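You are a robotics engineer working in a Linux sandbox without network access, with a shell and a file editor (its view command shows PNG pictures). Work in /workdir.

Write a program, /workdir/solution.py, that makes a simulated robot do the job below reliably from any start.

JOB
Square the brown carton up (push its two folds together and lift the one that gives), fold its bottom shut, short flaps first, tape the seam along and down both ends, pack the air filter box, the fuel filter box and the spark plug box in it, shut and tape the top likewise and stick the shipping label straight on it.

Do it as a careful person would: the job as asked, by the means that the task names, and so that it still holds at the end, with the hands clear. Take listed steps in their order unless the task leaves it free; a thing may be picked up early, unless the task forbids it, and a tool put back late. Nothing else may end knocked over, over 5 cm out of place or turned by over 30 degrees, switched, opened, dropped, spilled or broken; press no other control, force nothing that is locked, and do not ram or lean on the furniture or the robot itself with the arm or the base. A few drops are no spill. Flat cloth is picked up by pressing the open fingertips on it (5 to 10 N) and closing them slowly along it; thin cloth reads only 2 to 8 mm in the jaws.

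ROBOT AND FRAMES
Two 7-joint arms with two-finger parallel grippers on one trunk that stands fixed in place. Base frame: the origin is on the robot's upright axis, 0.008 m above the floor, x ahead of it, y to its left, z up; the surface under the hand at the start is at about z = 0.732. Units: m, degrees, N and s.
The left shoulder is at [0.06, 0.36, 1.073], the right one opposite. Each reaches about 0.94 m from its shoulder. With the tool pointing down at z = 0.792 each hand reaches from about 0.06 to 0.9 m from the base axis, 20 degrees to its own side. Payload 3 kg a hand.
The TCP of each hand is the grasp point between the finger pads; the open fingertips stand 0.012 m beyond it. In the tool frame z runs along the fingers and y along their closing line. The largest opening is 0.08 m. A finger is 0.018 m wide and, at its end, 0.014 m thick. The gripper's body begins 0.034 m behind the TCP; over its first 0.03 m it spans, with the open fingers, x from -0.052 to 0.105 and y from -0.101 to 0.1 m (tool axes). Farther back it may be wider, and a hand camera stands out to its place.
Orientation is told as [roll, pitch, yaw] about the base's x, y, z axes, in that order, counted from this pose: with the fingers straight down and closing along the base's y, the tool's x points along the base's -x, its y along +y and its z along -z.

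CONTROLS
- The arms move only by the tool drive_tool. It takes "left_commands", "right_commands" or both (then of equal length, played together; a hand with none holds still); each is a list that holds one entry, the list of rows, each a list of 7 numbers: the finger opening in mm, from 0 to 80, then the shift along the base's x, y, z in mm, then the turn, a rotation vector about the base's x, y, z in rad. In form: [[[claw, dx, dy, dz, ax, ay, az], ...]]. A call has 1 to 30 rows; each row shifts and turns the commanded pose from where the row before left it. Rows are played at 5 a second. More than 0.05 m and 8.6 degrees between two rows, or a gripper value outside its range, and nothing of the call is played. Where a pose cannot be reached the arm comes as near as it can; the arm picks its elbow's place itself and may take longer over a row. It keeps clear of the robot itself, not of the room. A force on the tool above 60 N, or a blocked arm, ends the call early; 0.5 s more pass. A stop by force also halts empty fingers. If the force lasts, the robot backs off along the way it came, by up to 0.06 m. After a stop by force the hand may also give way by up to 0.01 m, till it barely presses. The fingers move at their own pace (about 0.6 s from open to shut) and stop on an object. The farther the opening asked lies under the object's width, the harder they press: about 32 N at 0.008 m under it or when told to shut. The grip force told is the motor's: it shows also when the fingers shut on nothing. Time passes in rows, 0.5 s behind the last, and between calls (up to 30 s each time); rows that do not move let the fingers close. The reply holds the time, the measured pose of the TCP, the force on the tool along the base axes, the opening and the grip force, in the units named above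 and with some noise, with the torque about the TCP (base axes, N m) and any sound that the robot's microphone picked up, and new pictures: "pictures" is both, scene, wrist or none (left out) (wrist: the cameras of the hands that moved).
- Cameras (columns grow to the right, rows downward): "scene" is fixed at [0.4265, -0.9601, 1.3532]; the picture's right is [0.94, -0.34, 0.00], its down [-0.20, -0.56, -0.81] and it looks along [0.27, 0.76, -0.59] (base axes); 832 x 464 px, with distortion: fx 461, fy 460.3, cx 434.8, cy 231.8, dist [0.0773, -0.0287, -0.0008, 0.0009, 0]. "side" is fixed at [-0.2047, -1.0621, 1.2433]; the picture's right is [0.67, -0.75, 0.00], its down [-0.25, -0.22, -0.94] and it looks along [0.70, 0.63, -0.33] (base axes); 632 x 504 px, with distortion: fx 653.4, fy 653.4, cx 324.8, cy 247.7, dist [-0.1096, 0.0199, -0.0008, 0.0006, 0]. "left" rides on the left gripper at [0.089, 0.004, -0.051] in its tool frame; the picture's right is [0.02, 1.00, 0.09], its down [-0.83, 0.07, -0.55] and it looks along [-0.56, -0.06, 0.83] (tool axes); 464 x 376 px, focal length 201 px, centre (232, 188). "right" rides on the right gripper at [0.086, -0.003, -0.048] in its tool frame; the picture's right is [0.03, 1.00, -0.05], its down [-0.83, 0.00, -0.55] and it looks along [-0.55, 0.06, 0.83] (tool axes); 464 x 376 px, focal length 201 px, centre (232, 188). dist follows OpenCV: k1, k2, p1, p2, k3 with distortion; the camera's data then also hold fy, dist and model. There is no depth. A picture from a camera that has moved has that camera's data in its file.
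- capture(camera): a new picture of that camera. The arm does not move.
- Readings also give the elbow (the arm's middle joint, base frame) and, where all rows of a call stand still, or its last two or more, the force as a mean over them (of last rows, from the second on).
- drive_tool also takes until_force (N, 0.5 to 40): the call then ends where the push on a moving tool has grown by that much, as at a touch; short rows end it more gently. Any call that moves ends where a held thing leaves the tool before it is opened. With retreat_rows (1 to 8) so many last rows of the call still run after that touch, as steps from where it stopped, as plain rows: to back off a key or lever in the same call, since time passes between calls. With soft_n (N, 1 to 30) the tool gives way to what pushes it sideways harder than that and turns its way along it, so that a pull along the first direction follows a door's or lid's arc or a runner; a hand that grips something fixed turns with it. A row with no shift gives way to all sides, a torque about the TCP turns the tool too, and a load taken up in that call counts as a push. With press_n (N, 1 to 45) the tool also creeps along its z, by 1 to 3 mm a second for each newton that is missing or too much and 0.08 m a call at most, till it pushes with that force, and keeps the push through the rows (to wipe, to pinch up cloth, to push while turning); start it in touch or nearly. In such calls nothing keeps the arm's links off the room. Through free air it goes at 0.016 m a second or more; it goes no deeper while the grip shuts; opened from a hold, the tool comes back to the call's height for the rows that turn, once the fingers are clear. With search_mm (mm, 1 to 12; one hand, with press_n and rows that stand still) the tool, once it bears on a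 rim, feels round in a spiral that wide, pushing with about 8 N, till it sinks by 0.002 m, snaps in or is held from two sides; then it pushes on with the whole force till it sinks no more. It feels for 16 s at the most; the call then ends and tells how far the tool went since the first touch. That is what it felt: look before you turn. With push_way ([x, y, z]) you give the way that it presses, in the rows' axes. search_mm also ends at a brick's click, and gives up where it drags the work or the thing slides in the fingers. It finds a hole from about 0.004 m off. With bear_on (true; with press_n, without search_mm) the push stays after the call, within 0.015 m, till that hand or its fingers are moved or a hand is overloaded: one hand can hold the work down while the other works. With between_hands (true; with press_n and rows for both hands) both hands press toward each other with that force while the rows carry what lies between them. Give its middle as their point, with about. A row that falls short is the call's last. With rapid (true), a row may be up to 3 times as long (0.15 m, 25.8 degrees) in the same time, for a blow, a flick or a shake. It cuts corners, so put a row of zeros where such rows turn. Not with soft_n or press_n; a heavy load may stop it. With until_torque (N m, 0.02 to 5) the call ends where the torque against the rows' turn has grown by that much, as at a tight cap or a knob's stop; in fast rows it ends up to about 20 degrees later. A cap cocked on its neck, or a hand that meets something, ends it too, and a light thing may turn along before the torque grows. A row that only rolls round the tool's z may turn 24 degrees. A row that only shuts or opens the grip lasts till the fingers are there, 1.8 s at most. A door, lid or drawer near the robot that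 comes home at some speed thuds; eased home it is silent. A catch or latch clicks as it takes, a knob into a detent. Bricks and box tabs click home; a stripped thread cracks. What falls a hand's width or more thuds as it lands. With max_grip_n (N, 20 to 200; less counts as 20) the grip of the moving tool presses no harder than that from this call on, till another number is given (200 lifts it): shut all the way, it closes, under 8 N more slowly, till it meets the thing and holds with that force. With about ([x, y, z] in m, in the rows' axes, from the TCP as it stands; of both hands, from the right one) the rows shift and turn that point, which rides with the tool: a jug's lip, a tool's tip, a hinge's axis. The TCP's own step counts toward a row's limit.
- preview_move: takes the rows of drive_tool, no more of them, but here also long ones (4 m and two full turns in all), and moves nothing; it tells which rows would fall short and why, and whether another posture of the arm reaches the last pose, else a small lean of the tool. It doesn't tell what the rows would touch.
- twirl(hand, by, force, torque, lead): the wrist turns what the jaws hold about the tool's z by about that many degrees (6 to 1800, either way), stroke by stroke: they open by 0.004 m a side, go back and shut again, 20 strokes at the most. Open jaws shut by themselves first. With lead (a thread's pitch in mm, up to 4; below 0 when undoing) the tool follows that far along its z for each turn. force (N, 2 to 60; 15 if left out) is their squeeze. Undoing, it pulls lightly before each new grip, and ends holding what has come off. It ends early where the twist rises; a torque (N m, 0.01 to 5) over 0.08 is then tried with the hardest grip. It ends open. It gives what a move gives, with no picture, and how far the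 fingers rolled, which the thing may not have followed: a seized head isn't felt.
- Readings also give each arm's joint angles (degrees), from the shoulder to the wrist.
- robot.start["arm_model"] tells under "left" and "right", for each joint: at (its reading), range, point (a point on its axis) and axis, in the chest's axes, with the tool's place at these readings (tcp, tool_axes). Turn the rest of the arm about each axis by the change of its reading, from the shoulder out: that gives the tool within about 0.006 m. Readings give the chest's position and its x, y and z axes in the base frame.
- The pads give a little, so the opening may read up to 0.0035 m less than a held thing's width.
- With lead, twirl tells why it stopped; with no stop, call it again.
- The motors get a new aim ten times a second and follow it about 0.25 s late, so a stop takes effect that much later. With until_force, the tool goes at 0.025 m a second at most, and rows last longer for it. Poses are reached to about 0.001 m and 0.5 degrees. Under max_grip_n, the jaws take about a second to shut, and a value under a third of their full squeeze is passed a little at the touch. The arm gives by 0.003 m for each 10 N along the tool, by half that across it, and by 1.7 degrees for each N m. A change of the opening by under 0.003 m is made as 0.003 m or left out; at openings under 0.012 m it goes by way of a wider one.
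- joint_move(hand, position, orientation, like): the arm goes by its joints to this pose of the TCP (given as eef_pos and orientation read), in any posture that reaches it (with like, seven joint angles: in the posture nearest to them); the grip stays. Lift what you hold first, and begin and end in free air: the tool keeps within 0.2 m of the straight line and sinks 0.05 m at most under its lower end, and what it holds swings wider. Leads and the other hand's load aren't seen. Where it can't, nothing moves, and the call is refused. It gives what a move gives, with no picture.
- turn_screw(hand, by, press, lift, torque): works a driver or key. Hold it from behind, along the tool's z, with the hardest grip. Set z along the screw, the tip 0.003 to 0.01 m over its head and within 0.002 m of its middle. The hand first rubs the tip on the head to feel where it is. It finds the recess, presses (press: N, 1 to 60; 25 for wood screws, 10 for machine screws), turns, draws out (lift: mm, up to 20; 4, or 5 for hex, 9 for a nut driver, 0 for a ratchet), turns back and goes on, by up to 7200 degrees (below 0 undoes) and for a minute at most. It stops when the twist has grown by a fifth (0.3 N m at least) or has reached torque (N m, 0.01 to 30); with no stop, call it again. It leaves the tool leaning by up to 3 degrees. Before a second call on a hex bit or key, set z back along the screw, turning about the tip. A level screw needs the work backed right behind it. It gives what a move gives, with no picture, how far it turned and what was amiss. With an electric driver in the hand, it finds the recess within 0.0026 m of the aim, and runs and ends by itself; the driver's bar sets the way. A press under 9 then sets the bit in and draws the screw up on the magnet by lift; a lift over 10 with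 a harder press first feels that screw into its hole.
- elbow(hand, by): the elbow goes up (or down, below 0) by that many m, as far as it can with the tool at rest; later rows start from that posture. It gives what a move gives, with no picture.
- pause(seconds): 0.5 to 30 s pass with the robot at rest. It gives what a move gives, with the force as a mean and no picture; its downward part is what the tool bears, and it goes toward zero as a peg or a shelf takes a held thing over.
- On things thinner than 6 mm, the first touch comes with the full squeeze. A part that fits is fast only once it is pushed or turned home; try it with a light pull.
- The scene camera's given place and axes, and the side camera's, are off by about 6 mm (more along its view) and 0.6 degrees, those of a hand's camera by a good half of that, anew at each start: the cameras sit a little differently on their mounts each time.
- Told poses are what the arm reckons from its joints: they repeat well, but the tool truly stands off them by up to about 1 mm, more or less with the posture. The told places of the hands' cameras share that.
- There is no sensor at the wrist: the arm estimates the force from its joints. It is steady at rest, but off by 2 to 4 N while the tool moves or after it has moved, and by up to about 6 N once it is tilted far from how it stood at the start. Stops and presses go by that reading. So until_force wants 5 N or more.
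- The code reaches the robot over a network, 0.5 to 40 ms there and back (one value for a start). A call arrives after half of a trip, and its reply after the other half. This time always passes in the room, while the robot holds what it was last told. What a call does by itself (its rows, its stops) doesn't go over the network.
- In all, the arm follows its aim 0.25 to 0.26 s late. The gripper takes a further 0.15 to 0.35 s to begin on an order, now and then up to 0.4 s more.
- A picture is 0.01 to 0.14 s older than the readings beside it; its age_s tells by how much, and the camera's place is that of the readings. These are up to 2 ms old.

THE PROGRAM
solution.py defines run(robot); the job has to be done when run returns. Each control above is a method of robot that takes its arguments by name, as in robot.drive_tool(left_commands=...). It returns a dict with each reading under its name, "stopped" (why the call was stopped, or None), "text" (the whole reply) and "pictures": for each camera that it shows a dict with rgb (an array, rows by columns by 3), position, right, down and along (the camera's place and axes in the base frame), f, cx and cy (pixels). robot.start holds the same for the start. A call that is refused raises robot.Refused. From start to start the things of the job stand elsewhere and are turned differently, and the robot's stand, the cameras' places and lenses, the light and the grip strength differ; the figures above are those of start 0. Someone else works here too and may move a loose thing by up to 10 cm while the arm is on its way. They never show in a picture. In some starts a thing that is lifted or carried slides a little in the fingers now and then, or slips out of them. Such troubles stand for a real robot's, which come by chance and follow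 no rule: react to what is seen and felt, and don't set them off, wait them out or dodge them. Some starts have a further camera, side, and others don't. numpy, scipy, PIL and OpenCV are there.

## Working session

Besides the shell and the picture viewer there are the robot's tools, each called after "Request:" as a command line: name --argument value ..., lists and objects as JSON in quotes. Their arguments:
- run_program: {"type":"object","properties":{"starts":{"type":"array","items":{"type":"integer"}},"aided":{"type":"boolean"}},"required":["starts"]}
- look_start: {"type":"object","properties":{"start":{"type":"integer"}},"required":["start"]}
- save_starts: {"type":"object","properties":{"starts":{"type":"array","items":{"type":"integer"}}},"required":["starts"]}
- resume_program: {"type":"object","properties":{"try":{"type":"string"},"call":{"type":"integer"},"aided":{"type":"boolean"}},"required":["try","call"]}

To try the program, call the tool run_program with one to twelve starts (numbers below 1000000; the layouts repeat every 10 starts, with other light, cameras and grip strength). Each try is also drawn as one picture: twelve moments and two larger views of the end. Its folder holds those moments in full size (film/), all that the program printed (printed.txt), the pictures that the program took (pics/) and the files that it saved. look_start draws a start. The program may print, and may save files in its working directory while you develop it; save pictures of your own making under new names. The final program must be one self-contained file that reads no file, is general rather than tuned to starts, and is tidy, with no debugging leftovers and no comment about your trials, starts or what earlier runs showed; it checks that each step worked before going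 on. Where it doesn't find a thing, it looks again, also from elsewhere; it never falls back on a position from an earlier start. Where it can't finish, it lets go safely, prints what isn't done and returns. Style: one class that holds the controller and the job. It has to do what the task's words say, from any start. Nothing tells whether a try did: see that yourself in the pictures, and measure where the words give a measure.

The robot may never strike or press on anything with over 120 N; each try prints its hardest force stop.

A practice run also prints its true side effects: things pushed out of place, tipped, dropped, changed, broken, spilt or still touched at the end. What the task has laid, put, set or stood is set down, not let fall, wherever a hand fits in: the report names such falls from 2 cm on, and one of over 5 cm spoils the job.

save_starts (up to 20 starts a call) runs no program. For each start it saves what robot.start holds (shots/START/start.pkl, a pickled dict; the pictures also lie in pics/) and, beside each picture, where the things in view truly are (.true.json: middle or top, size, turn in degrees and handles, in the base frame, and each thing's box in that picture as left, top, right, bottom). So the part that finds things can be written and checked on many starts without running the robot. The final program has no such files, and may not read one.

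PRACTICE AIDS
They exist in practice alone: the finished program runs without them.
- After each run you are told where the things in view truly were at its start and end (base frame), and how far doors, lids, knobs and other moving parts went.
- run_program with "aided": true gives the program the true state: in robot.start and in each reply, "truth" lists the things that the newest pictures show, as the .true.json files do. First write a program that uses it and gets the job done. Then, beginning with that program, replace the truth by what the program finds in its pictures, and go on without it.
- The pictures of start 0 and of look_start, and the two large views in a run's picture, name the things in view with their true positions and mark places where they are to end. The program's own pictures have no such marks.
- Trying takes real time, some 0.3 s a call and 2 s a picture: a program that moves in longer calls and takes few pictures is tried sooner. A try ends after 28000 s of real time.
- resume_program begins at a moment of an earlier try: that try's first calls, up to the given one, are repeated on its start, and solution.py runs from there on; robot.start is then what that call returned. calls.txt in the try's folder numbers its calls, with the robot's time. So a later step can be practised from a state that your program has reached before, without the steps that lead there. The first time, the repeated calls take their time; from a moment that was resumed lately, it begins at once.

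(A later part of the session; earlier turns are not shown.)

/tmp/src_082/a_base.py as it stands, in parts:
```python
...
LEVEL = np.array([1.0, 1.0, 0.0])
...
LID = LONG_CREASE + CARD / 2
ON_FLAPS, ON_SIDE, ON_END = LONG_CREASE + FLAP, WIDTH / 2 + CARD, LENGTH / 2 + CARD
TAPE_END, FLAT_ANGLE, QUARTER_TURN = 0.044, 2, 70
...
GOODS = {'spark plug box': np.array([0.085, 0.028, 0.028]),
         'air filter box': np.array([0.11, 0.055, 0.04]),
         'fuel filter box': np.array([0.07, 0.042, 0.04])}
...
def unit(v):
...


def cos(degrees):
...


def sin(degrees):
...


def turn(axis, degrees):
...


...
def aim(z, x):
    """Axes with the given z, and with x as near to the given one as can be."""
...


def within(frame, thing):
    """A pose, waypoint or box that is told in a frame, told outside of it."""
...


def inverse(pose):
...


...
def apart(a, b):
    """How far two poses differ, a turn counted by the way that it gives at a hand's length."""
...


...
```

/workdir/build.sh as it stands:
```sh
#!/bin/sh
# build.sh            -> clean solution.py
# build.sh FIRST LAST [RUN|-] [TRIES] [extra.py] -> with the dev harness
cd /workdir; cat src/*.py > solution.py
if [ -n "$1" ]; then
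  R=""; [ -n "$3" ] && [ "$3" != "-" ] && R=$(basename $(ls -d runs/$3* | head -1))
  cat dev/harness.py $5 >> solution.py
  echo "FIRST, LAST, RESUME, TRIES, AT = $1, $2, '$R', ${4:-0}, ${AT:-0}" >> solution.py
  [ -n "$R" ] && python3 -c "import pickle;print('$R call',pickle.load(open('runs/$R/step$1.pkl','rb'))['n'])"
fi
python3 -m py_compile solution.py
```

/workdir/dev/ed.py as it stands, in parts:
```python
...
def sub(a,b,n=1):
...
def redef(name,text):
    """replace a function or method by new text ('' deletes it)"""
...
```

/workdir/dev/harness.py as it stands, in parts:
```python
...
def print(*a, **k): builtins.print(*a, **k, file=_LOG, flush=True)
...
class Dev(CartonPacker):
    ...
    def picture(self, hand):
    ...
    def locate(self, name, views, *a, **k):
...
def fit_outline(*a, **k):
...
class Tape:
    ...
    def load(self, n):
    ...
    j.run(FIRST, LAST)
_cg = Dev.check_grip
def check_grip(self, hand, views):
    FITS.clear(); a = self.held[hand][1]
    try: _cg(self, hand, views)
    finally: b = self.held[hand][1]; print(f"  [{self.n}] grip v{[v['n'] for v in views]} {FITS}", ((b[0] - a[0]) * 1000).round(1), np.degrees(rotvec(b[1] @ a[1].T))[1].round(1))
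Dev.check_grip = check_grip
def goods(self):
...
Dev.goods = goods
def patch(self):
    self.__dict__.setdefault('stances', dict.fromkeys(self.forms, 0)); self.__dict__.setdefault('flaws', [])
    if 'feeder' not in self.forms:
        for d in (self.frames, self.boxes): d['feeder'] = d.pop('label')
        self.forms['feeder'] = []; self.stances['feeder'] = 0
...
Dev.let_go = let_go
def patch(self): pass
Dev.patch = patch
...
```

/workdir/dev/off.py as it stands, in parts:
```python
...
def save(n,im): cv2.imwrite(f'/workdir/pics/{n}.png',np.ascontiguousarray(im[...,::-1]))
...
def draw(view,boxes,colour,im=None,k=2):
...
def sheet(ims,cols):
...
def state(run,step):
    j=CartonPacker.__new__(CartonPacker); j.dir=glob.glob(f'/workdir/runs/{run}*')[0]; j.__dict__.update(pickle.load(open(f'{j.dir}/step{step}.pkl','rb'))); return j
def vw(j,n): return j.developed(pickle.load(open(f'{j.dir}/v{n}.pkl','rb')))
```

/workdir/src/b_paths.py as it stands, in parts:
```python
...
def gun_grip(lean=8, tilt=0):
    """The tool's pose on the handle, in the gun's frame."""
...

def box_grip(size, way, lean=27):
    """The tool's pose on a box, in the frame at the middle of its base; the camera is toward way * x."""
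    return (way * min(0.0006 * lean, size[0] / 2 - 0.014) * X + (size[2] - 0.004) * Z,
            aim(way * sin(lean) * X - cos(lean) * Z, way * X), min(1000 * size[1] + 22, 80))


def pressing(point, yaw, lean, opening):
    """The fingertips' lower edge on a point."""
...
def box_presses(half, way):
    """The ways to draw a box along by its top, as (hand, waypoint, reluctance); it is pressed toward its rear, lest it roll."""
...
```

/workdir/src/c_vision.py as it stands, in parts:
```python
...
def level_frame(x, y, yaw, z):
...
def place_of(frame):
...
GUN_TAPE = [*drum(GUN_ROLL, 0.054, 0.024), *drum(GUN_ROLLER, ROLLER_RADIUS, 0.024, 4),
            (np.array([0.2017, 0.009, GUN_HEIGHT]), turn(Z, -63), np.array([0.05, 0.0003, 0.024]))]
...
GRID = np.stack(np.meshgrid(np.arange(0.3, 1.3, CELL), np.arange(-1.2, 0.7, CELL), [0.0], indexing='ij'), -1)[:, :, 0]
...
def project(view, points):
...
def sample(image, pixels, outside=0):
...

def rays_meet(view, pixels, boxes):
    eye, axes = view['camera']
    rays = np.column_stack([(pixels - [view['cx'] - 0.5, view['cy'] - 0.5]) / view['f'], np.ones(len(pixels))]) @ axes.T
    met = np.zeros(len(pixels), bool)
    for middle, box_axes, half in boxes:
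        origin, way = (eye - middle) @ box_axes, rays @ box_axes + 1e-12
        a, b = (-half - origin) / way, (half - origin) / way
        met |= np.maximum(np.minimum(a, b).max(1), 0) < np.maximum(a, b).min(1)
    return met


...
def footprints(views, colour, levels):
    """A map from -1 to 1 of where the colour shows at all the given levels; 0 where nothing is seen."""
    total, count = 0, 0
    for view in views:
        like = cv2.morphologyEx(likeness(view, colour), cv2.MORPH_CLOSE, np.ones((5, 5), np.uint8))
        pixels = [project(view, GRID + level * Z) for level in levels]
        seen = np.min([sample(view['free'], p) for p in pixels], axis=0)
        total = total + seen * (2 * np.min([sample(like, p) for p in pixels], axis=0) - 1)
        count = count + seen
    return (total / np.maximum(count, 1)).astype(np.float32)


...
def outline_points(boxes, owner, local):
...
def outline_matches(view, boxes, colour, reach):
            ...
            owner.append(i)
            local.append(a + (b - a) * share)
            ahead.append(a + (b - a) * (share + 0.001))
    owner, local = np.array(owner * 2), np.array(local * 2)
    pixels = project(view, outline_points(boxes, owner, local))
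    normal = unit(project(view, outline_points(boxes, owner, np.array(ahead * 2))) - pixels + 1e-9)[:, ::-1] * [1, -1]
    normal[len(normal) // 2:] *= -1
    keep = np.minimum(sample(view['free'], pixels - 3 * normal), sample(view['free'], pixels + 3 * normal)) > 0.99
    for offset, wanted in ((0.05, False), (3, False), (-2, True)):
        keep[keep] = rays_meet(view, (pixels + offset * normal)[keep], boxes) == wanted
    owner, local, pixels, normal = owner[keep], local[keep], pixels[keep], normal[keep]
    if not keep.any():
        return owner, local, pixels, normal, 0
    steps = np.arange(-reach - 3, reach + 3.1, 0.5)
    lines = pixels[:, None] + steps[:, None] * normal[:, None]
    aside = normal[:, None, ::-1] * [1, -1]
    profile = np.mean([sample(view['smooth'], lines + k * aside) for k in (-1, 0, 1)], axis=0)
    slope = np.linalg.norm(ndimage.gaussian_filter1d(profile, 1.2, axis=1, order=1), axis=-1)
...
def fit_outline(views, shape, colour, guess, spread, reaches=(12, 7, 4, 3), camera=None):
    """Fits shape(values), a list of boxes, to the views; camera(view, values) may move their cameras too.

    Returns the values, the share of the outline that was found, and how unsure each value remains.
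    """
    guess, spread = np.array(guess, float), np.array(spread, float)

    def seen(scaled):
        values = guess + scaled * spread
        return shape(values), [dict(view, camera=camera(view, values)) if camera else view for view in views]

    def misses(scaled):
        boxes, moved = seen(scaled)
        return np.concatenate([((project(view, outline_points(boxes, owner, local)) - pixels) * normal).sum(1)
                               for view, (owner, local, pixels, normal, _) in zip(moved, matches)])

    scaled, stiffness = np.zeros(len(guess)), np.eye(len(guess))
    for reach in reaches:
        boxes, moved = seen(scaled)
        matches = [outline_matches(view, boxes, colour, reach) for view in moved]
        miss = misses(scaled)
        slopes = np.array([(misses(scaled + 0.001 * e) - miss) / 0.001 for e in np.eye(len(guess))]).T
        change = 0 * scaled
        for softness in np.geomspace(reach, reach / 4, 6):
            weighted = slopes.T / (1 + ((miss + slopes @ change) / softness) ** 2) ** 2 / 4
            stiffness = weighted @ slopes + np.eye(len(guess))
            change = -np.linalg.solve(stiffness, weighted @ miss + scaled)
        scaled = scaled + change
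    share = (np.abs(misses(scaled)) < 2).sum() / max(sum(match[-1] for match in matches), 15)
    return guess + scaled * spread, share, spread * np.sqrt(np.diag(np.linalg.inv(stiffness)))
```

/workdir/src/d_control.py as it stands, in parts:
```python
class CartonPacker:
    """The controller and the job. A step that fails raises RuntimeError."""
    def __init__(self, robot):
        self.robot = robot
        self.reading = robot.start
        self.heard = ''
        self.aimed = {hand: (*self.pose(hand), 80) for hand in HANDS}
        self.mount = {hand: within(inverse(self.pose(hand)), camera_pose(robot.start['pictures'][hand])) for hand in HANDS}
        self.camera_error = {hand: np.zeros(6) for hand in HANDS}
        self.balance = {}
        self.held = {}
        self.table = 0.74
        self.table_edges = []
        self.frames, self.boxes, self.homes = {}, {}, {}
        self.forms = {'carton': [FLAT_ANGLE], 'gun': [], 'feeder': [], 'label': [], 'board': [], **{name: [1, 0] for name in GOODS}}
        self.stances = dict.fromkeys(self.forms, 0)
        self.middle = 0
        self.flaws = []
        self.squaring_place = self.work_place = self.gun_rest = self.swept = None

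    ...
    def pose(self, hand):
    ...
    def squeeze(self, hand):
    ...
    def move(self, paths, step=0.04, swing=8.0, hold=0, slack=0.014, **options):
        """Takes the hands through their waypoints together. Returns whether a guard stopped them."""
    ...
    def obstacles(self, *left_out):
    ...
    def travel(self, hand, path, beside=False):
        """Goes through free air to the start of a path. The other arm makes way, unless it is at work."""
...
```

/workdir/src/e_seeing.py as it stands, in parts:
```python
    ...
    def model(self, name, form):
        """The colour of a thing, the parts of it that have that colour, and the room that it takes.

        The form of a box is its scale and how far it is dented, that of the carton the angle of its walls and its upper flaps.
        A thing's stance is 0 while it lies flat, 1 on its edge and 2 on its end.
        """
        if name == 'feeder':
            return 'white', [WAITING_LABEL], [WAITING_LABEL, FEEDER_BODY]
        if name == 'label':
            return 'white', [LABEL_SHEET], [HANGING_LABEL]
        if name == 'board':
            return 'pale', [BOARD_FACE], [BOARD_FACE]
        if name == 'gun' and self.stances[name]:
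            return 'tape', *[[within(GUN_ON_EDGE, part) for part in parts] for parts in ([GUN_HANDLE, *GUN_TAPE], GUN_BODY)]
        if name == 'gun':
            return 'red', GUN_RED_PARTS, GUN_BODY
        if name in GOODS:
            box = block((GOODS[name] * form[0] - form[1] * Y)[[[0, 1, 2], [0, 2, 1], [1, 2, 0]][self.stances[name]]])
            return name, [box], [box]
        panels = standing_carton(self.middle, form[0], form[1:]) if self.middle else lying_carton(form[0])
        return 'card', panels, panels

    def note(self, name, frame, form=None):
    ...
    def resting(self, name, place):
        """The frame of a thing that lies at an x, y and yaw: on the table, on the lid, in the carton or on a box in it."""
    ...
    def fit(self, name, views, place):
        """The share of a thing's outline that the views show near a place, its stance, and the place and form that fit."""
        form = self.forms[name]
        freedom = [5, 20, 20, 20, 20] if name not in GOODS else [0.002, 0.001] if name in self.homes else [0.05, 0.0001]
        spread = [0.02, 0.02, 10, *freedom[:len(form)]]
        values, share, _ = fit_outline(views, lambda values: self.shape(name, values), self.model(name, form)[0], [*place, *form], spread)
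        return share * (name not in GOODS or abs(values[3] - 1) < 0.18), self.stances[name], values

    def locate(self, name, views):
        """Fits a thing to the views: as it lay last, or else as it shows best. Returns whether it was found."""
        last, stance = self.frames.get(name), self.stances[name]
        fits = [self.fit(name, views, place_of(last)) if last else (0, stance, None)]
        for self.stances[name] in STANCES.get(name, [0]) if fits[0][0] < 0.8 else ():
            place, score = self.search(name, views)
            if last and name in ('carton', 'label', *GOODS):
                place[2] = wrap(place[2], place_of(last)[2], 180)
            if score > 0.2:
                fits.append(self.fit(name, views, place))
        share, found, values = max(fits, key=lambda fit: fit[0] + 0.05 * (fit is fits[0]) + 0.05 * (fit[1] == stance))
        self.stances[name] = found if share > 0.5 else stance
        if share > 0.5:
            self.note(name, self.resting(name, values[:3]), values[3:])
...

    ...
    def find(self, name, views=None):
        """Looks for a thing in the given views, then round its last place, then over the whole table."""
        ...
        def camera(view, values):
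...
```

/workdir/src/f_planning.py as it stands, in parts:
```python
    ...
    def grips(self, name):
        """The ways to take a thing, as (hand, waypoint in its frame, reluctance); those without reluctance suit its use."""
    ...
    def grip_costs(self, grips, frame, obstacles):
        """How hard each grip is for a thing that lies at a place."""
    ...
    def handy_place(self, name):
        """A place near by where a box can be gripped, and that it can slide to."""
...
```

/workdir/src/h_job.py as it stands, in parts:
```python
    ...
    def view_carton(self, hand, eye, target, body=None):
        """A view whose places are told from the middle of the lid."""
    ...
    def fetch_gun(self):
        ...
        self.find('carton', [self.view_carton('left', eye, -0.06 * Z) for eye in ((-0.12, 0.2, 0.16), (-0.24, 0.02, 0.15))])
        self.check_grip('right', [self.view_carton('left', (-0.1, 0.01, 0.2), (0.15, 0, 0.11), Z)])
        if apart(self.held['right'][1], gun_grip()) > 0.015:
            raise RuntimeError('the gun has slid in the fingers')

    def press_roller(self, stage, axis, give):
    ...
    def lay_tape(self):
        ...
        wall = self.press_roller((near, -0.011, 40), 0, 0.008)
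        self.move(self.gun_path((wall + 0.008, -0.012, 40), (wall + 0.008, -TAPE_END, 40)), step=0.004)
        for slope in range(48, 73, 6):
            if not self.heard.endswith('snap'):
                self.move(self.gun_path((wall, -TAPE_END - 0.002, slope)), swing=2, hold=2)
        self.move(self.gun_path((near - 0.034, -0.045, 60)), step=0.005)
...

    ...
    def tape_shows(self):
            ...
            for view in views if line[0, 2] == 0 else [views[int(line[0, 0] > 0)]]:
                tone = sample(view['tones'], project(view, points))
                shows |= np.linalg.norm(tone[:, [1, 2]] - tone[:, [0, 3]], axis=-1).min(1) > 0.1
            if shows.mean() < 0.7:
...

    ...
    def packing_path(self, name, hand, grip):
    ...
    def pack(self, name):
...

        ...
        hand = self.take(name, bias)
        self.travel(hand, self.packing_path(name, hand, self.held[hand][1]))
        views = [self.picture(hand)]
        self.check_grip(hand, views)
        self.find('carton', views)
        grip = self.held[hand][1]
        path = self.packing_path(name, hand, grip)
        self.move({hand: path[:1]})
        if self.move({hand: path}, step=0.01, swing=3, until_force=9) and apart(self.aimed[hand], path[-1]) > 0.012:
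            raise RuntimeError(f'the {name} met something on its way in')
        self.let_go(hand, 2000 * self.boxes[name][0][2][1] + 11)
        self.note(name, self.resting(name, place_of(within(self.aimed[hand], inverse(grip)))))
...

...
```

```bash
cd /workdir && ./rp.py 097_start32 64 74 | cut -c1-150;  ./rp.py 097_start33 365 376| cut -c1-150; ./rp.py 097_start33 385 395| cut -c1-150; ./rp.py 097_start33 456 463| cut -c1-150; cat > /tmp/a.py <<'EOF'
exec(open('dev/off.py').read())
j=state('097_start20',9); k=state('097_start32',12); l=state('097_start33',14)
save('a',sheet([vw(j,354)['rgb'],vw(j,357)['rgb'],vw(k,400)['rgb'],vw(l,401)['rgb'],vw(l,467)['rgb'],vw(l,473)['rgb']],3))
EOF
python3 /tmp/a.py; python3 dev/rl.py 097_start20 9 324 345
```

```text
64 drive L[0.751 0.332 0.765][  0  27 -80] F[-2  3  0] g48.8/0 R[ 0.45 -0.42  1.04][0 0 0] F[0 2 1] g80.0/0 
65 drive L[0.751 0.332 0.765][  0  27 -80] F[-2  3  0] g31.8/0 
66 drive L[0.751 0.332 0.765][  0  27 -80] F[-1  3  2] g26.7/0 
67 drive L[0.751 0.332 0.765][  0  27 -80] F[-1  4  2] g31.8/0 
68 drive L[0.752 0.332 0.765][  0  27 -80] F[-2  4  1] g26.5/3 
69 drive L[0.752 0.332 0.79 ][  0  27 -80] F[-1  5  0] g26.5/3 
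70 drive L[0.801 0.352 0.796][  0  27 -80] F[-1  3 -1] g26.5/3 
71 drive L[0.802 0.352 0.784][  0  27 -80] F[-2  3  2] g25.7/0 stopped in row 5 (left hand): the held thing left 
72 drive L[0.805 0.334 0.839][  0  27 -80] F[-2  4  0] g25.7/0 
73 drive R[ 0.449 -0.42   1.1  ][0 0 0] F[-1 -1  1] g80.0/0 
74 joint L[0.733 0.469 0.996][ -4 -24 -56] F[ 1 -1 -2] g25.7/0 
365 drive L[0.628 0.368 0.785][ 0 27 67] F[0 2 1] g79.3/0 R[0.555 0.25  1.01 ][  1 -25  65] F[ 2  2 -1] g80.1/0 
366 drive L[0.628 0.368 0.784][ 0 27 68] F[0 1 1] g61.4/0 
367 drive L[0.628 0.369 0.785][ 0 27 68] F[0 1 1] g56.4/0 
368 drive L[0.628 0.369 0.785][ 0 27 68] F[0 1 1] g61.4/0 
369 drive L[0.628 0.369 0.784][ 0 27 68] F[0 0 2] g55.6/2 
370 drive L[0.628 0.369 0.785][ 0 27 68] F[0 0 2] g61.6/0 
371 drive L[0.629 0.369 0.785][ 0 27 67] F[0 0 3] g55.4/4 
372 drive L[0.628 0.369 0.809][ 0 27 67] F[ 0  1 -1] g54.6/0 
373 drive L[0.629 0.369 0.81 ][ 0 27 67] F[-1  1  0] g54.6/0 stopped in row 1 (left hand): the held thing left 
374 drive R[0.548 0.236 1.067][  1 -24  65] F[2 2 0] g80.1/0 
375 drive L[0.629 0.369 0.868][ 0 27 67] F[ 0 -1  0] g54.6/0 
376 joint L[0.554 0.512 1.006][  3 -21 -67] F[-1 -1  1] g54.6/0 
385 drive L[0.624 0.366 0.785][ 0 27 66] F[0 2 1] g61.6/0 R[0.554 0.251 1.01 ][  1 -25  65] F[2 0 1] g80.1/0 
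386 drive L[0.623 0.366 0.785][ 0 27 66] F[-1  0  0] g56.7/0 
387 drive L[0.623 0.366 0.785][ 0 27 66] F[-1  0  0] g61.6/0 
388 drive L[0.624 0.366 0.784][ 0 27 66] F[0 0 0] g55.9/1 
389 drive L[0.624 0.366 0.784][ 0 27 66] F[0 0 1] g60.8/0 
390 drive L[0.623 0.366 0.784][ 0 27 66] F[0 1 3] g55.4/4 
391 drive L[0.623 0.366 0.809][ 0 27 66] F[0 0 0] g55.4/4 
392 joint R[ 0.45 -0.42  1.04][0 0 0] F[4 0 2] g80.1/0 
393 drive L[0.623 0.366 0.989][ 0 27 66] F[-2  0 -2] g55.4/4 
394 drive L[0.697 0.088 0.972][ 0 26 72] F[1 0 0] g54.9/0 stopped in row 16 (left hand): the held thing left heard: thud
395 drive L[0.703 0.105 1.027][ 0 26 72] F[-1  0  0] g54.9/0 
456 drive L[0.857 0.351 0.784][   0   27 -103] F[-3  0  1] g48.1/0 R[ 0.45 -0.42  1.04][0 0 0] F[3 2 1] g80.1/0 
457 drive L[0.857 0.351 0.784][   0   27 -103] F[-3  0  1] g42.9/1 
458 drive L[0.857 0.351 0.784][   0   27 -103] F[-3  0  2] g48.1/0 
459 drive L[0.857 0.351 0.785][   0   27 -103] F[-2  0  0] g42.6/4 
460 drive L[0.857 0.351 0.809][   0   27 -103] F[-3  1 -1] g42.6/4 
461 drive L[0.857 0.351 0.987][   0   27 -103] F[-1  0 -1] g42.6/4 
462 drive L[0.772 0.075 0.974][-5 -2 -5] F[-2 -1  0] g42.1/0 stopped in row 14 (left hand): the held thing left heard: thud
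463 drive L[0.772 0.079 1.034][-5 -2 -5] F[-1  0  0] g42.1/0 
324 [150.    1.8  77.5] 96 [-1.  2. -2.] [-1.  2.  1.] 22.1
325 [149.8   1.7  78. ] 96 [-1.  2. -2.] [-2.  2. 23.] 22.1
326 [144.7   0.1 -43.1] 96 [-0.  3. -2.] [-2.  1. 22.] 22.1
327 [123.   -0.4 -44.2] 94 [ 3.  1. -2.] [-2.  2. 23.] 22.1 heard: rip
328 [102.7  -0.3  14.5] 96 [-1.  1. -3.] [-2.  2. 22.] 22.1 heard: rip
329 [96.9  0.4 13.4] 96 [-1.  3.  6.] [-2.  2. 22.] 22.1 heard: rip
330 [15.   0.6 13. ] 96 [1. 2. 5.] [-2.  2. 22.] 22.1 heard: rip, rip, rip
331 [14.4  0.6 13. ] 97 [-1.  2.  6.] [-1. -0.  1.] 22.1
332 [-49.6  -0.2  12.4] 39 [-0.  2.  5.] [-1.  2.  0.] 21.8 heard: rip, rip, rip
334 [-49.7  -0.1  12.4] 39 [-1.  0.  5.] [-1.  2.  1.] 21.8
335 [-50.   -0.9  12.4] 39 [-1.  1.  5.] [-5.  4. 19.] 21.8
336 [-138.     2.4   -4. ] 40 [-2.  1. -1.] [-4.  3. 19.] 22.1 heard: rip, rip
337 [-123.4    1.4  -12.6] 41 [-6.  2. -1.] [ 0.  1. 18.] 22.1 heard: rip
338 [-120.7    1.2  -14.1] 41 [-8.  2. -2.] [ 1.  1. 18.] 22.1
339 [-117.3    1.7  -46.1] 41 [-6.  2. -2.] [ 1.  2. 18.] 22.4 heard: rip, rip
340 [-120.9    0.7  -44.8] 48 [-1.  2. -2.] [ 1.  2. 18.] 22.4
341 [-120.4    0.8  -44.5] 54 [-2.  2. -2.] [ 1.  2. 18.] 22.4
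342 [-121.8    0.1  -44.9] 60 [-4.  2. -3.] [ 1.  2. 18.] 22.4 heard: snap
343 [-163.1    1.8  -44.2] 60 [-1.  2. -4.] [ 1.  2. 17.] 22.4
344 [-162.4    1.5  -44.6] 60 [-0.  1. -3.] [-0.  1.  1.] 22.4
345 [-162.9    0.7   72.3] 60 [-2.  0. -3.] [0. 2. 0.] 22.4
```

View /workdir/pics/a.png

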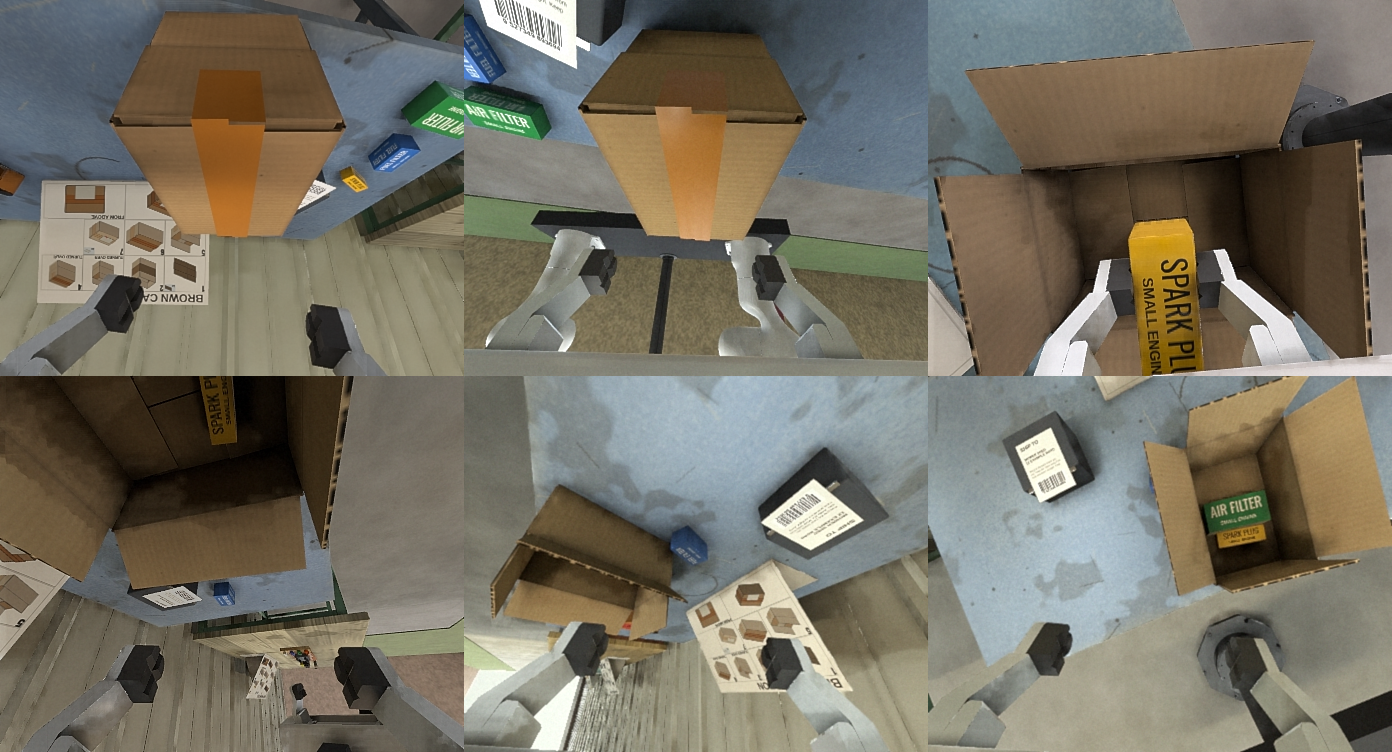

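```bash
cd /workdir && cat > dev/hs.py <<'EOF'
# hs.py RUNS : true seat of held boxes at check_grip
exec(open('/workdir/dev/off.py').read())
import re
for d in sorted(sum((glob.glob(f'/workdir/runs/{a}*') for a in sys.argv[1:]),[])):
    log=open(d+'/log.txt').read(); want={}; step=0
    for l in log.split('\n'):
        if l.startswith('STEP'): step=int(l.split()[1])
        m=re.match(r'  \[(\d+)\] grip v\[\d+\] (.*)',l)
        if m and 12<=step<=14: want[int(m[1])]=list(GOODS)[step-12],m[2]
    f=open(d+'/replies.pkl','rb'); j=CartonPacker.__new__(CartonPacker); t0=0
    while True:
        try: n,c,r=pickle.load(f)
        except EOFError: break
        if isinstance(r,str): continue
        if 'left_eef_pos' in r: j.reading=r
        if n in want:
            h=list(r['pictures'])[0]; name=want[n][0]; t=[t for t in r['truth'] if t['name']==name][0]; p,R=j.pose(h)
            o=p-np.array(t['centre']); s=sorted(t['size'])
            print(d[-11:],n,name[:3],f"F{j.squeeze(h):.1f} true x {o@unit(R[:,0]*LEVEL)*1000-16.2:.1f} z {(o[2]-s[0]/2+0.004)*1000:.1f} tilt {t.get('tilt')} | seen",want[n][1])
EOF
python3 dev/hs.py 084 097; grep -c "release" runs/097*/log.txt
```

```text
084_start24 343 spa F10.2 true x 0.4 z 0.8 tilt 0 | seen [0.6, 0.4, 0.38] [-2.   0.   8.6] -2.0
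084_start24 375 air F9.6 true x 1.3 z 0.8 tilt 0 | seen [0.73, 0.62, 0.69] [0.9 0.  4.8] 0.8
084_start24 396 fue F12.4 true x 0.9 z 0.4 tilt 0 | seen [0.73, 0.6, 0.65] [-2.8  0.   5.2] -2.6
084_start27 357 spa F13.4 true x 1.3 z 0.6 tilt 0 | seen [0.93, 1.0, 0.8] [-1.1  0.   2.8] -2.9
084_start27 378 air F10.3 true x 2.1 z 0.7 tilt 0 | seen [1.0, 1.0, 1.0] [0.1 0.  2.4] 0.2
084_start27 423 fue F2.7 true x -1.1 z 1.9 tilt 3 | seen [1.0, 0.9, 0.95] [1.3 0.  3.3] -2.3
084_start31 394 spa F6.3 true x 1.3 z 1.3 tilt 0 | seen [0.8, 0.6, 0.8] [-0.9  0.   2. ] -1.3
084_start31 415 air F8.3 true x 2.2 z 1.4 tilt 0 | seen [0.67, 0.67, 0.67] [-0.5  0.  -2.3] 0.4
084_start31 437 fue F7.6 true x 1.4 z 0.7 tilt 0 | seen [0.6, 0.53, 0.75] [4.4 0.  0.9] 8.6
097_start20 481 spa F2.4 true x -0.1 z 1.5 tilt 0 | seen [0.6, 0.47, 0.47] [ 3.6  0.  -5.5] 1.8
097_start20 508 air F2.6 true x 1.3 z 0.5 tilt 0 | seen [0.67, 0.67, 0.59] [-1.9  0.  -4.4] -1.2
097_start20 534 fue F2.3 true x -0.9 z 0.6 tilt 0 | seen [0.67, 0.47, 0.61] [ 5.   0.  -6.2] 1.4
097_start32 400 spa F2.7 true x 1.4 z 0.3 tilt 0 | seen [0.27, 0.2, 0.27] [0. 0. 0.] 0.0
097_start32 427 spa F4.8 true x 0.8 z 1.0 tilt 0 | seen [0.27, 0.2, 0.2] [0. 0. 0.] 0.0
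097_start32 454 spa F4.6 true x 0.4 z -0.0 tilt 0 | seen [0.33, 0.2, 0.2] [ 0.3  0.  -0.5] -0.2
097_start32 479 air F3.4 true x 1.3 z 0.5 tilt 0 | seen [0.7, 0.73, 0.6] [-2.1  0.  10.1] -2.1
097_start32 502 fue F2.3 true x 0.1 z 17.0 tilt 0 | seen [0.61, 0.0, 0.44] [-7.9  0.  -2.9] -4.1
097_start33 351 spa F2.4 true x -1.2 z 0.0 tilt 0 | seen [0.33, 0.4, 0.4] [-0.3  0.   3.6] 3.7
097_start33 440 air F4.0 true x 0.8 z 0.8 tilt 0 | seen [0.7, 0.65, 0.7] [0.3 0.  5.8] 0.3
097_start36 339 spa F5.1 true x -0.3 z 0.9 tilt 0 | seen [0.93, 0.8, 0.6] [-0.1  0.   2.8] 0.1
097_start36 366 air F3.5 true x -0.3 z 2.2 tilt 0 | seen [1.0, 0.73, 1.0] [-1.7  0.   1.7] -0.1
097_start36 394 fue F3.9 true x 0.4 z 0.6 tilt 1 | seen [0.93, 0.83, 0.73] [1.2 0.  2. ] 1.5
runs/097_start20/log.txt:6
runs/097_start32/log.txt:7
runs/097_start33/log.txt:6
runs/097_start36/log.txt:5
```

```bash
cd /workdir && cat > /tmp/a.py <<'EOF'
exec(open('dev/off.py').read())
import re
for d in sorted(glob.glob('runs/08[34]*')+glob.glob('runs/097*')):
    step=0; prev=''
    for l in open(d+'/log.txt'):
        if l.startswith('STEP'): step=int(l.split()[1])
        m=re.match(r'  \[\d+\] carton v(\[\d+, \d+\]) \[.*?\] \[(.*?)\]',l)
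        if 'snap' in l: prev='snap'
        if m and step in (9,17) and prev=='snap':
            prev=''; j=state(d[5:],step); views=[vw(j,n) for n in eval(m[1])]; origin,axes=level_frame(*np.array(m[2].split(),float),j.table+j.middle+LID); o=[]
            for line in [np.linspace(-0.1 * X, 0.1 * X, 21)] + [np.linspace((x, 0, -0.012), (x, 0, -0.04), 8) for x in (-ON_END, ON_END)]:
                points = origin + (line[:, None] + np.outer((-0.04, -0.01, 0.01, 0.04,-0.06,0.06), Y)) @ axes.T; a=b=0
                for view in views if line[0, 2] == 0 else [views[int(line[0, 0] > 0)]]:
                    tone = sample(cv2.blur(view['tones'],(5,3)), project(view, points))
                    a=np.maximum(a,np.linalg.norm(tone[:, [1, 2]] - tone[:, [0, 3]], axis=-1).min(1)); b=np.maximum(b,np.linalg.norm(tone[:, [4, 5]] - tone[:, [0, 3]], axis=-1).min(1))
                o.append(f'{np.percentile(a,30):.2f}/{np.percentile(b,30):.2f}')
            print(d[5:],step,*o)
EOF
python3 /tmp/a.py; python3 dev/rl.py 097_start32 17 568 578
```

```text
083_start28 9 0.75/0.01 0.84/0.01 0.12/0.01
083_start28 17 0.74/0.01 0.99/0.01 0.11/0.02
083_start29 9 0.62/0.02 0.77/0.01 0.43/0.01
083_start29 17 0.58/0.01 0.78/0.02 0.60/0.01
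084_start24 9 0.77/0.02 1.01/0.02 0.13/0.01
084_start24 17 0.74/0.01 1.04/0.00 0.24/0.01
084_start27 9 0.73/0.02 0.84/0.01 0.20/0.01
084_start27 17 0.68/0.01 0.94/0.01 0.53/0.01
084_start31 9 0.61/0.02 0.62/0.02 0.29/0.02
084_start31 17 0.61/0.02 0.80/0.01 0.51/0.08
097_start20 9 0.75/0.02 0.94/0.02 0.10/0.02
097_start20 9 0.75/0.02 0.94/0.01 0.12/0.01
097_start20 17 0.75/0.01 0.99/0.00 0.26/0.02
097_start32 9 0.65/0.01 0.77/0.01 0.18/0.02
097_start32 17 0.60/0.01 0.84/0.01 0.29/0.03
097_start33 9 0.69/0.02 0.82/0.01 0.16/0.03
097_start36 9 0.92/0.02 1.22/0.01 0.35/0.01
097_start36 17 0.88/0.01 1.20/0.01 0.57/0.01
568 [-46.2   0.6  10.7] 38 [0. 1. 6.] [ 0.  2. -0.] 22.0
569 [-46.3   0.5  10.8] 38 [0. 1. 4.] [-9.  3. 18.] 22.0
570 [-131.8    0.9   -7.1] 40 [ 1.  2. -2.] [-10.   3.  18.] 22.0 heard: rip, rip
571 [-122.2    0.8  -16.7] 42 [-9.  3. -4.] [-7.  3. 18.] 22.0 heard: rip
572 [-120.8    1.2  -49.3] 42 [-7.  2. -2.] [-5.  2. 17.] 22.2 heard: rip, rip
573 [-121.4    0.8  -46.9] 48 [-2.  1. -3.] [-6.  2. 17.] 22.2 heard: snap, rip, snap, rip, snap
574 [-155.    -0.5  -45.2] 60 [-2.  1. -5.] [-6.  2. 18.] 22.0
575 [-155.3   -0.1  -45.5] 60 [-2. -1. -3.] [-1.  1.  0.] 22.0
576 [-155.3   -0.5   63. ] 60 [-0. -0. -3.] [-1.  1.  0.] 22.0
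577 [ 455.7 -338.2   83.5] 5 [ 1.  0. -3.] [-2. -0. -0.] 22.0
578 [ 490.4 -421.2   94.7] 0 [-1.  2. -2.] [-2.  0. -0.] 22.0
```

```bash
cd /workdir && cat > /tmp/e.py <<'EOF'
exec(open('dev/ed.py').read())
redef('box_grip','''
def box_grip(size, way, lean=27):
    """The tool's pose on a box, in the frame at the middle of its base; the camera is toward way * x."""
    along, depth = 0.016 * (lean == 27), 0.012 if lean < 40 else 0.004
    return (way * min(along, size[0] / 2 - 0.014) * X + max(size[2] - depth, 0.024) * Z,
            aim(way * sin(lean) * X - cos(lean) * Z, way * X), min(1000 * size[1] + 22, 80))
''')
redef('check_grip','''
    def check_gun_grip(self, views):
        """Sees how the gun truly lies between the fingers, where it can slide and swing."""
        grip = self.held['right'][1]

        def slipped(values):
            return grip[0] + [values[0], 0, values[1]], turn(Y, values[2]) @ grip[1], grip[2]

        def shape(values):
            return [within(within(self.pose('right'), inverse(slipped(values))), part) for part in GUN_TAPE]

        values, share = max((fit_outline(views, shape, 'tape', [0, 0, swing], [0.015, 0.002, 10], (24, 14, 7, 4, 3)) for swing in (0, -15, 15)),
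                            key=lambda fit: fit[1] - abs(fit[0][2]) / 100)
        if share < 0.3:
            raise RuntimeError('the gun does not show in the hand')
        self.held['right'] = 'gun', slipped(values)
        if apart(slipped(values), gun_grip()) > 0.015:
            raise RuntimeError('the gun has slid in the fingers')
''')
sub("""        self.check_grip('right', [self.view_carton('left', (-0.1, 0.01, 0.2), (0.15, 0, 0.11), Z)])
        if apart(self.held['right'][1], gun_grip()) > 0.015:
            raise RuntimeError('the gun has slid in the fingers')
""","""        self.check_gun_grip([self.view_carton('left', (-0.1, 0.01, 0.2), (0.15, 0, 0.11), Z)])
""")
sub("""        self.travel(hand, self.packing_path(name, hand, self.held[hand][1]))
        views = [self.picture(hand)]
        self.check_grip(hand, views)
        self.find('carton', views)
        grip = self.held[hand][1]
        path = self.packing_path(name, hand, grip)
        self.move({hand: path[:1]})
""","""        grip = self.held[hand][1]
        self.travel(hand, self.packing_path(name, hand, grip))
        self.find('carton', [self.picture(hand)])
        path = self.packing_path(name, hand, grip)
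        self.travel(hand, path)
""")
sub("values, share, _ = fit_outline","values, share = fit_outline",0)
sub("Returns the values, the share of the outline that was found, and how unsure each value remains.","Returns the values and the share of the outline that was found.")
sub("    return guess + scaled * spread, share, spread * np.sqrt(np.diag(np.linalg.inv(stiffness)))","    return guess + scaled * spread, share")
sub("    scaled, stiffness = np.zeros(len(guess)), np.eye(len(guess))","    scaled = np.zeros(len(guess))")
sub("""            stiffness = weighted @ slopes + np.eye(len(guess))
            change = -np.linalg.solve(stiffness, weighted @ miss + scaled)""","""            change = -np.linalg.solve(weighted @ slopes + np.eye(len(guess)), weighted @ miss + scaled)""")
redef('rays_meet','''
def rays_meet(eye, rays, boxes, reach=np.inf):
    met = np.zeros(rays.shape[:-1], bool)
    for middle, axes, half in boxes:
        origin, way = (eye - middle) @ axes, rays @ axes + 1e-12
        a, b = (-half - origin) / way, (half - origin) / way
        met |= np.maximum(np.minimum(a, b).max(-1), 0) < np.minimum(np.maximum(a, b).min(-1), reach)
    return met


def covered(view, pixels, boxes):
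    """Which pixels the boxes cover."""
    rays = np.column_stack([(pixels - [view['cx'] - 0.5, view['cy'] - 0.5]) / view['f'], np.ones(len(pixels))])
    return rays_meet(view['camera'][0], rays @ view['camera'][1].T, boxes)


def in_sight(view, points):
    """Which points have none of the view's screens between them and the camera."""
    return ~rays_meet(view['camera'][0], points - view['camera'][0], view.get('screens', ()), 0.98)
''')
sub("keep[keep] = rays_meet(view, (pixels + offset * normal)[keep], boxes) == wanted","keep[keep] = covered(view, (pixels + offset * normal)[keep], boxes) == wanted")
sub("""    for offset, wanted in ((0.05, False)""","""    keep &= in_sight(view, outline_points(boxes, owner, local))
    for offset, wanted in ((0.05, False)""")
sub("seen = np.min([sample(view['free'], p) for p in pixels], axis=0)","seen = np.min([sample(view['free'], p) for p in pixels], axis=0)\n        seen[seen > 0] *= in_sight(view, GRID[seen > 0] + levels[0] * Z)")
sub("""        last, stance = self.frames.get(name), self.stances[name]
""","""        last, stance = self.frames.get(name), self.stances[name]
        if name in GOODS:
            screens = [box for other in ('carton', 'feeder', *GOODS) if other != name for box in self.boxes.get(other, ())]
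            views = [dict(view, screens=screens) for view in views]
""")
sub("""                tone = sample(view['tones'], project(view, points))
                shows |= np.linalg.norm(tone[:, [1, 2]] - tone[:, [0, 3]], axis=-1).min(1) > 0.1""","""                tone = sample(cv2.blur(view['tones'], (5, 3)), project(view, points))
                shows |= np.linalg.norm(tone[:, [1, 2]] - tone[:, [0, 3]], axis=-1).min(1) > 0.05""")
sub("""(wall + 0.008, -TAPE_END, 40)), step=0.004)""","""(wall + 0.008, 0.002 - TAPE_END, 40)), step=0.004)""")
sub("(wall, -TAPE_END - 0.002, slope)","(wall, -TAPE_END, slope)")
# the dent is no longer modelled
sub("**{name: [1, 0] for name in GOODS}","**{name: [1] for name in GOODS}")
sub("The form of a box is its scale and how far it is dented, that","The form of a box is its scale, that")
sub("(GOODS[name] * form[0] - form[1] * Y)[","(GOODS[name] * form[0])[")
sub("[0.002, 0.001] if name in self.homes else [0.05, 0.0001]","[0.002] if name in self.homes else [0.05]")
s=open('dev/harness.py').read()
s=s.replace("_cg = Dev.check_grip\ndef check_grip(self, hand, views):\n","_cg = Dev.check_gun_grip\ndef check_grip(self, views, hand='right'):\n").replace("_cg(self, hand, views)","_cg(self, views)").replace("Dev.check_grip = check_grip","Dev.check_gun_grip = check_grip")
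s=s.replace("def patch(self): pass","def patch(self):\n    for n in GOODS: self.forms[n] = self.forms[n][:1]")
open('dev/harness.py','w').write(s)
s=open('dev/off.py').read()
s=s.replace("'rb'))); return j","'rb'))); j.forms.update({n:j.forms[n][:1] for n in GOODS}); return j")
open('dev/off.py','w').write(s)
EOF
python3 /tmp/e.py; cat > /tmp/a.py <<'EOF'
exec(open('dev/off.py').read())
for st,name,sets,p in ((14,'fuel filter box',[(467,469),(471,473,475,477),(479,481,483,485)],(0.772,0.075,-5)),(13,'air filter box',[(399,401),(403,405,407,409)],(0.697,0.088,72))):
  for S in sets:
    j=state('097_start33',st); j.homes[name]=1; j.note(name,j.resting(name,np.array(p))); t=time.time(); V=[vw(j,n) for n in S]
    ok=j.locate(name,V); print(name,S,ok,place_of(j.frames[name]),j.stances[name],round(time.time()-t,1))
EOF
python3 /tmp/a.py; python3 - <<'EOF'
import pickle
f=open('/workdir/runs/097_start33/replies.pkl','rb')
while True:
    n,c,r=pickle.load(f)
    if n==467: print([t for t in r['truth'] if 'fuel' in t['name']]); break
EOF
```

```text
fuel filter box (467, 469) True [  0.818   0.01  -28.148] 0 0.9
fuel filter box (471, 473, 475, 477) True [  0.816   0.012 -27.682] 0 1.0
fuel filter box (479, 481, 483, 485) True [  0.816   0.01  -28.871] 0 1.0
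air filter box (399, 401) True [ 0.704  0.13  73.536] 0 1.4
air filter box (403, 405, 407, 409) True [ 0.702  0.13  73.589] 0 1.6
[{'name': 'fuel filter box', 'centre': [0.818, 0.011, 0.768], 'size': [0.071, 0.043, 0.04], 'yaw': 153.0, 'tilt': 90, 'foot_top_z': [0.747, 0.79]}]
```

```bash
cd /workdir && AT=463 ./build.sh 14 14 097_start33 3
```

```text
097_start33 call 446
```

Request:
resume_program --try "097_start33" --call 463 --aided true

```text
start 33: the program ran to its end; ended at 1014 s after 29 calls; force stops 2, the hardest at 64 N; side effects: none; picture: runs/098_start33/film.png
truly, at the start (base frame, m): brown carton middle [0.74, 0.001, 0.749], turned -104.0 degrees; air filter box middle [0.659, 0.205, 0.767], turned -112.0 degrees; brown carton inside top [0.696, 0.012, 0.825], turned -104.0 degrees; fuel filter box middle [0.793, 0.19, 0.767], turned 109.0 degrees; spark plug box middle [0.747, 0.299, 0.761], turned 175.0 degrees; shipping label middle [0.91, 0.198, 0.822], turned -93.0 degrees; brown carton back bottom flap middle [0.618, -0.124, 0.758], turned to 0.0 degrees (shut 90.0, open 0.0); brown carton right bottom flap middle [0.613, -0.159, 0.751], turned to -0.0 degrees (shut 90.0, open 0.0); brown carton back wall middle [0.704, -0.145, 0.758], turned to 178.0 degrees (shut 90.0, open 0.0); brown carton right wall middle [0.696, -0.179, 0.751], turned to 2.0 degrees (shut 90.0, open 0.0); brown carton right top flap middle [0.778, -0.199, 0.751], turned to -0.0 degrees (shut 90.0, open 0.0); brown carton back top flap middle [0.79, -0.166, 0.758], turned to 0.0 degrees (shut 90.0, open 0.0); brown carton front bottom flap middle [0.653, 0.022, 0.749], turned to 0.0 degrees (shut 90.0, open 0.0); brown carton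 left bottom flap middle [0.665, 0.055, 0.755], turned to 0.0 degrees (shut 90.0, open 0.0); brown carton left wall middle [0.748, 0.035, 0.755], turned to 2.0 degrees (shut 90.0, open 0.0); brown carton front top flap middle [0.826, -0.02, 0.749], turned to 0.0 degrees (shut 90.0, open 0.0)
truly, at the end (base frame, m): brown carton middle [0.683, -0.118, 0.799], turned 175.0 degrees; air filter box middle [0.693, -0.037, 0.771], turned -94.0 degrees; brown carton inside top [0.69, -0.042, 0.755], turned 175.0 degrees; fuel filter box middle [0.831, 0.027, 0.768], turned 138.0 degrees; spark plug box middle [0.647, -0.034, 0.768], turned -97.0 degrees; shipping label middle [0.91, 0.198, 0.822], turned -93.0 degrees; brown carton left top flap middle [0.797, -0.051, 0.884], turned to 1.0 degrees (shut 90.0, open 0.0); brown carton back top flap middle [0.694, 0.07, 0.866], turned to -65.0 degrees (shut 90.0, open 0.0); brown carton left wall middle [0.798, -0.051, 0.799], turned to 87.7 degrees (shut 90.0, open 0.0); brown carton back wall middle [0.691, 0.035, 0.799], turned to 92.3 degrees (shut 90.0, open 0.0); brown carton left bottom flap middle [0.76, -0.049, 0.753], turned to 89.9 degrees (shut 90.0, open 0.0); brown carton front top flap middle [0.68, -0.148, 0.874], turned to -50.3 degrees (shut 90.0, open 0.0); brown carton back bottom flap middle [0.687, -0.003, 0.749], turned to 90.2 degrees (shut 90.0, open 0.0); brown carton front bottom flap middle [0.686, -0.08, 0.749], turned to 90.2 degrees (shut 90.0, open 0.0); label feeder middle [0.936, 0.196, 0.784], turned -93.0 degrees; brown carton right top flap middle [0.575, -0.032, 0.884], turned to 0.1 degrees (shut 90.0, open 0.0)
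truly, parts that move: brown carton back bottom flap turns from 90 (shut) to 0 (open) degrees: 0 at the start, -86.6 to 90.4 on the way, 90.2 at the end; brown carton right bottom flap turns from 90 (shut) to 0 (open) degrees: -0 at the start, -0 to 150.6 on the way, 89.9 at the end; brown carton back wall turns from 90 (shut) to 0 (open) degrees: 178 at the start, 45.4 to 178 on the way, 92.3 at the end; brown carton right wall turns from 90 (shut) to 0 (open) degrees: 2 at the start, 2 to 134.6 on the way, 87.7 at the end; brown carton right top flap turns from 90 (shut) to 0 (open) degrees: -0 at the start, -0 to 0.1 on the way, 0.1 at the end; brown carton back top flap turns from 90 (shut) to 0 (open) degrees: 0 at the start, -123.2 to 1.9 on the way, -65 at the end; brown carton front bottom flap turns from 90 (shut) to 0 (open) degrees: 0 at the start, -87.4 to 90.4 on the way, 90.2 at the end; brown carton left bottom flap turns from 90 (shut) to 0 (open) degrees: 0 at the start, 0 to 151.3 on the way, 89.9 at the end
```

```bash
cd /workdir && cut -c1-170 runs/098*/log.txt
```

```text
STEP 14 packing the fuel filter box (call 446, t 923, cpu 1)
  [450] fuel f v[448, 450] [0.92] [   0.851    0.337 -102.744] [1.02] true at [ 1.7  0.7 19.2] yaw -0.3 scale 1.014 tilt 0
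  [453] fuel f v[453] [1.0] [   0.853    0.335 -103.217] [1.02] true at [ 0.5 -2.  19.2] yaw 0.2 scale 1.014 tilt 0
   [462] drive_tool F4 stopped in row 14 (left hand): the held thing left the tool; the commanded pose is now the measured one ['heard: thud']
pack: it slipped out of the fingers
  [469] fuel f v[467, 469] [0.25, 0.88, 0.0] [  0.818   0.01  -28.606] [1.02] true at [-0.7  1.1 20.2] yaw 1.6 scale 1.014 tilt 90
  [469] drag fue to [  0.818   0.15  -28.606]
  [472] fuel f v[472] [1.0] [  0.817   0.008 -26.532] [1.02] true at [-0.4  3.  20.2] yaw -0.5 scale 1.014 tilt 90
   [474] drive_tool F55  []
pack: stopped in row 3 (left hand): the force on the tool passed its limit at 60 N
  [484] fuel f v[482, 484] [0.88] [  0.819   0.017 -35.706] [1.02] true at [-0.2 -0.7 20.2] yaw 2.7 scale 1.014 tilt 90
  [484] drag fue to [  0.783   0.153 -35.706]
  [486] fuel f v[486] [1.0] [  0.819   0.015 -32.999] [1.02] true at [-1.   1.9 20.2] yaw -0.0 scale 1.014 tilt 90
   [488] drive_tool F56  []
pack: stopped in row 3 (left hand): the force on the tool passed its limit at 64 N
RuntimeError: stopped in row 3 (left hand): the force on the tool passed its limit at 64 N
```

```bash
cd /workdir && ./rp.py 098_start33 470 477 | cut -c1-170; cat > /tmp/a.py <<'EOF'
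exec(open('dev/off.py').read())
name='fuel filter box'; j=state('097_start33',14); j.dir='runs/098_start33'; j.note(name,j.resting(name,np.array([0.818,0.01,-28.6])))
now=j.frames[name]; print(j.grip_costs(j.grips(name),now,j.obstacles(name)))
goal=j.handy_place(name); P=box_presses(j.boxes[name][0][2], unit(goal[0] - now[0]) @ now[1]); c=[j.grip_costs(P,f,j.obstacles(name)) for f in (now,goal)]; i=sum(c).argmin(); print(c[0][i],c[1][i],c[0].min(),P[i])
save('a',sheet([draw(vw(j,n),j.boxes['carton']+j.boxes[name],None,k=1) for n in (467,472)],2))
EOF
python3 /tmp/a.py
```

```text
470 joint L[0.72  0.199 1.005][  3 -21 -67] F[-1 -2  1] g80.1/0 R[ 0.45 -0.42  1.04][0 0 0] F[2 0 1] g80.1/0 
471 joint L[0.742 0.044 0.984][ -1  24 149] F[-2  1  0] g80.1/0 R[ 0.45 -0.42  1.04][0 0 0] F[3 0 1] g80.1/0 
473 joint L[0.793 0.007 0.948][ 0 32 78] F[-1 -1  1] g80.1/0 
474 drive L[0.801 0.009 0.859][-2 33 78] F[-1  2 55] g0.0/42 R[ 0.449 -0.42   1.041][0 0 0] F[3 0 0] g80.1/0 
475 drive L[0.804 0.01  0.864][-2 33 78] F[-1  1 10] g0.0/44 stopped in row 3 (left hand): the force on the too
476 drive L[0.806 0.011 0.867][-3 33 77] F[0 0 6] g20.0/0 
477 drive L[0.807 0.032 0.911][-2 33 78] F[ 1  1 -1] g20.0/0 
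[25.711    inf 18.426    inf    inf    inf    inf    inf 20.283    inf    inf    inf]
6.504462352505724 0.6161499717423227 6.504462352505724 ('left', (array([-0.021, -0.011,  0.055]), array([[ 0.219, -0.966,  0.137],
       [-0.819, -0.259, -0.512],
       [ 0.53 ,  0.   , -0.848]]), 0), 0.52)
```

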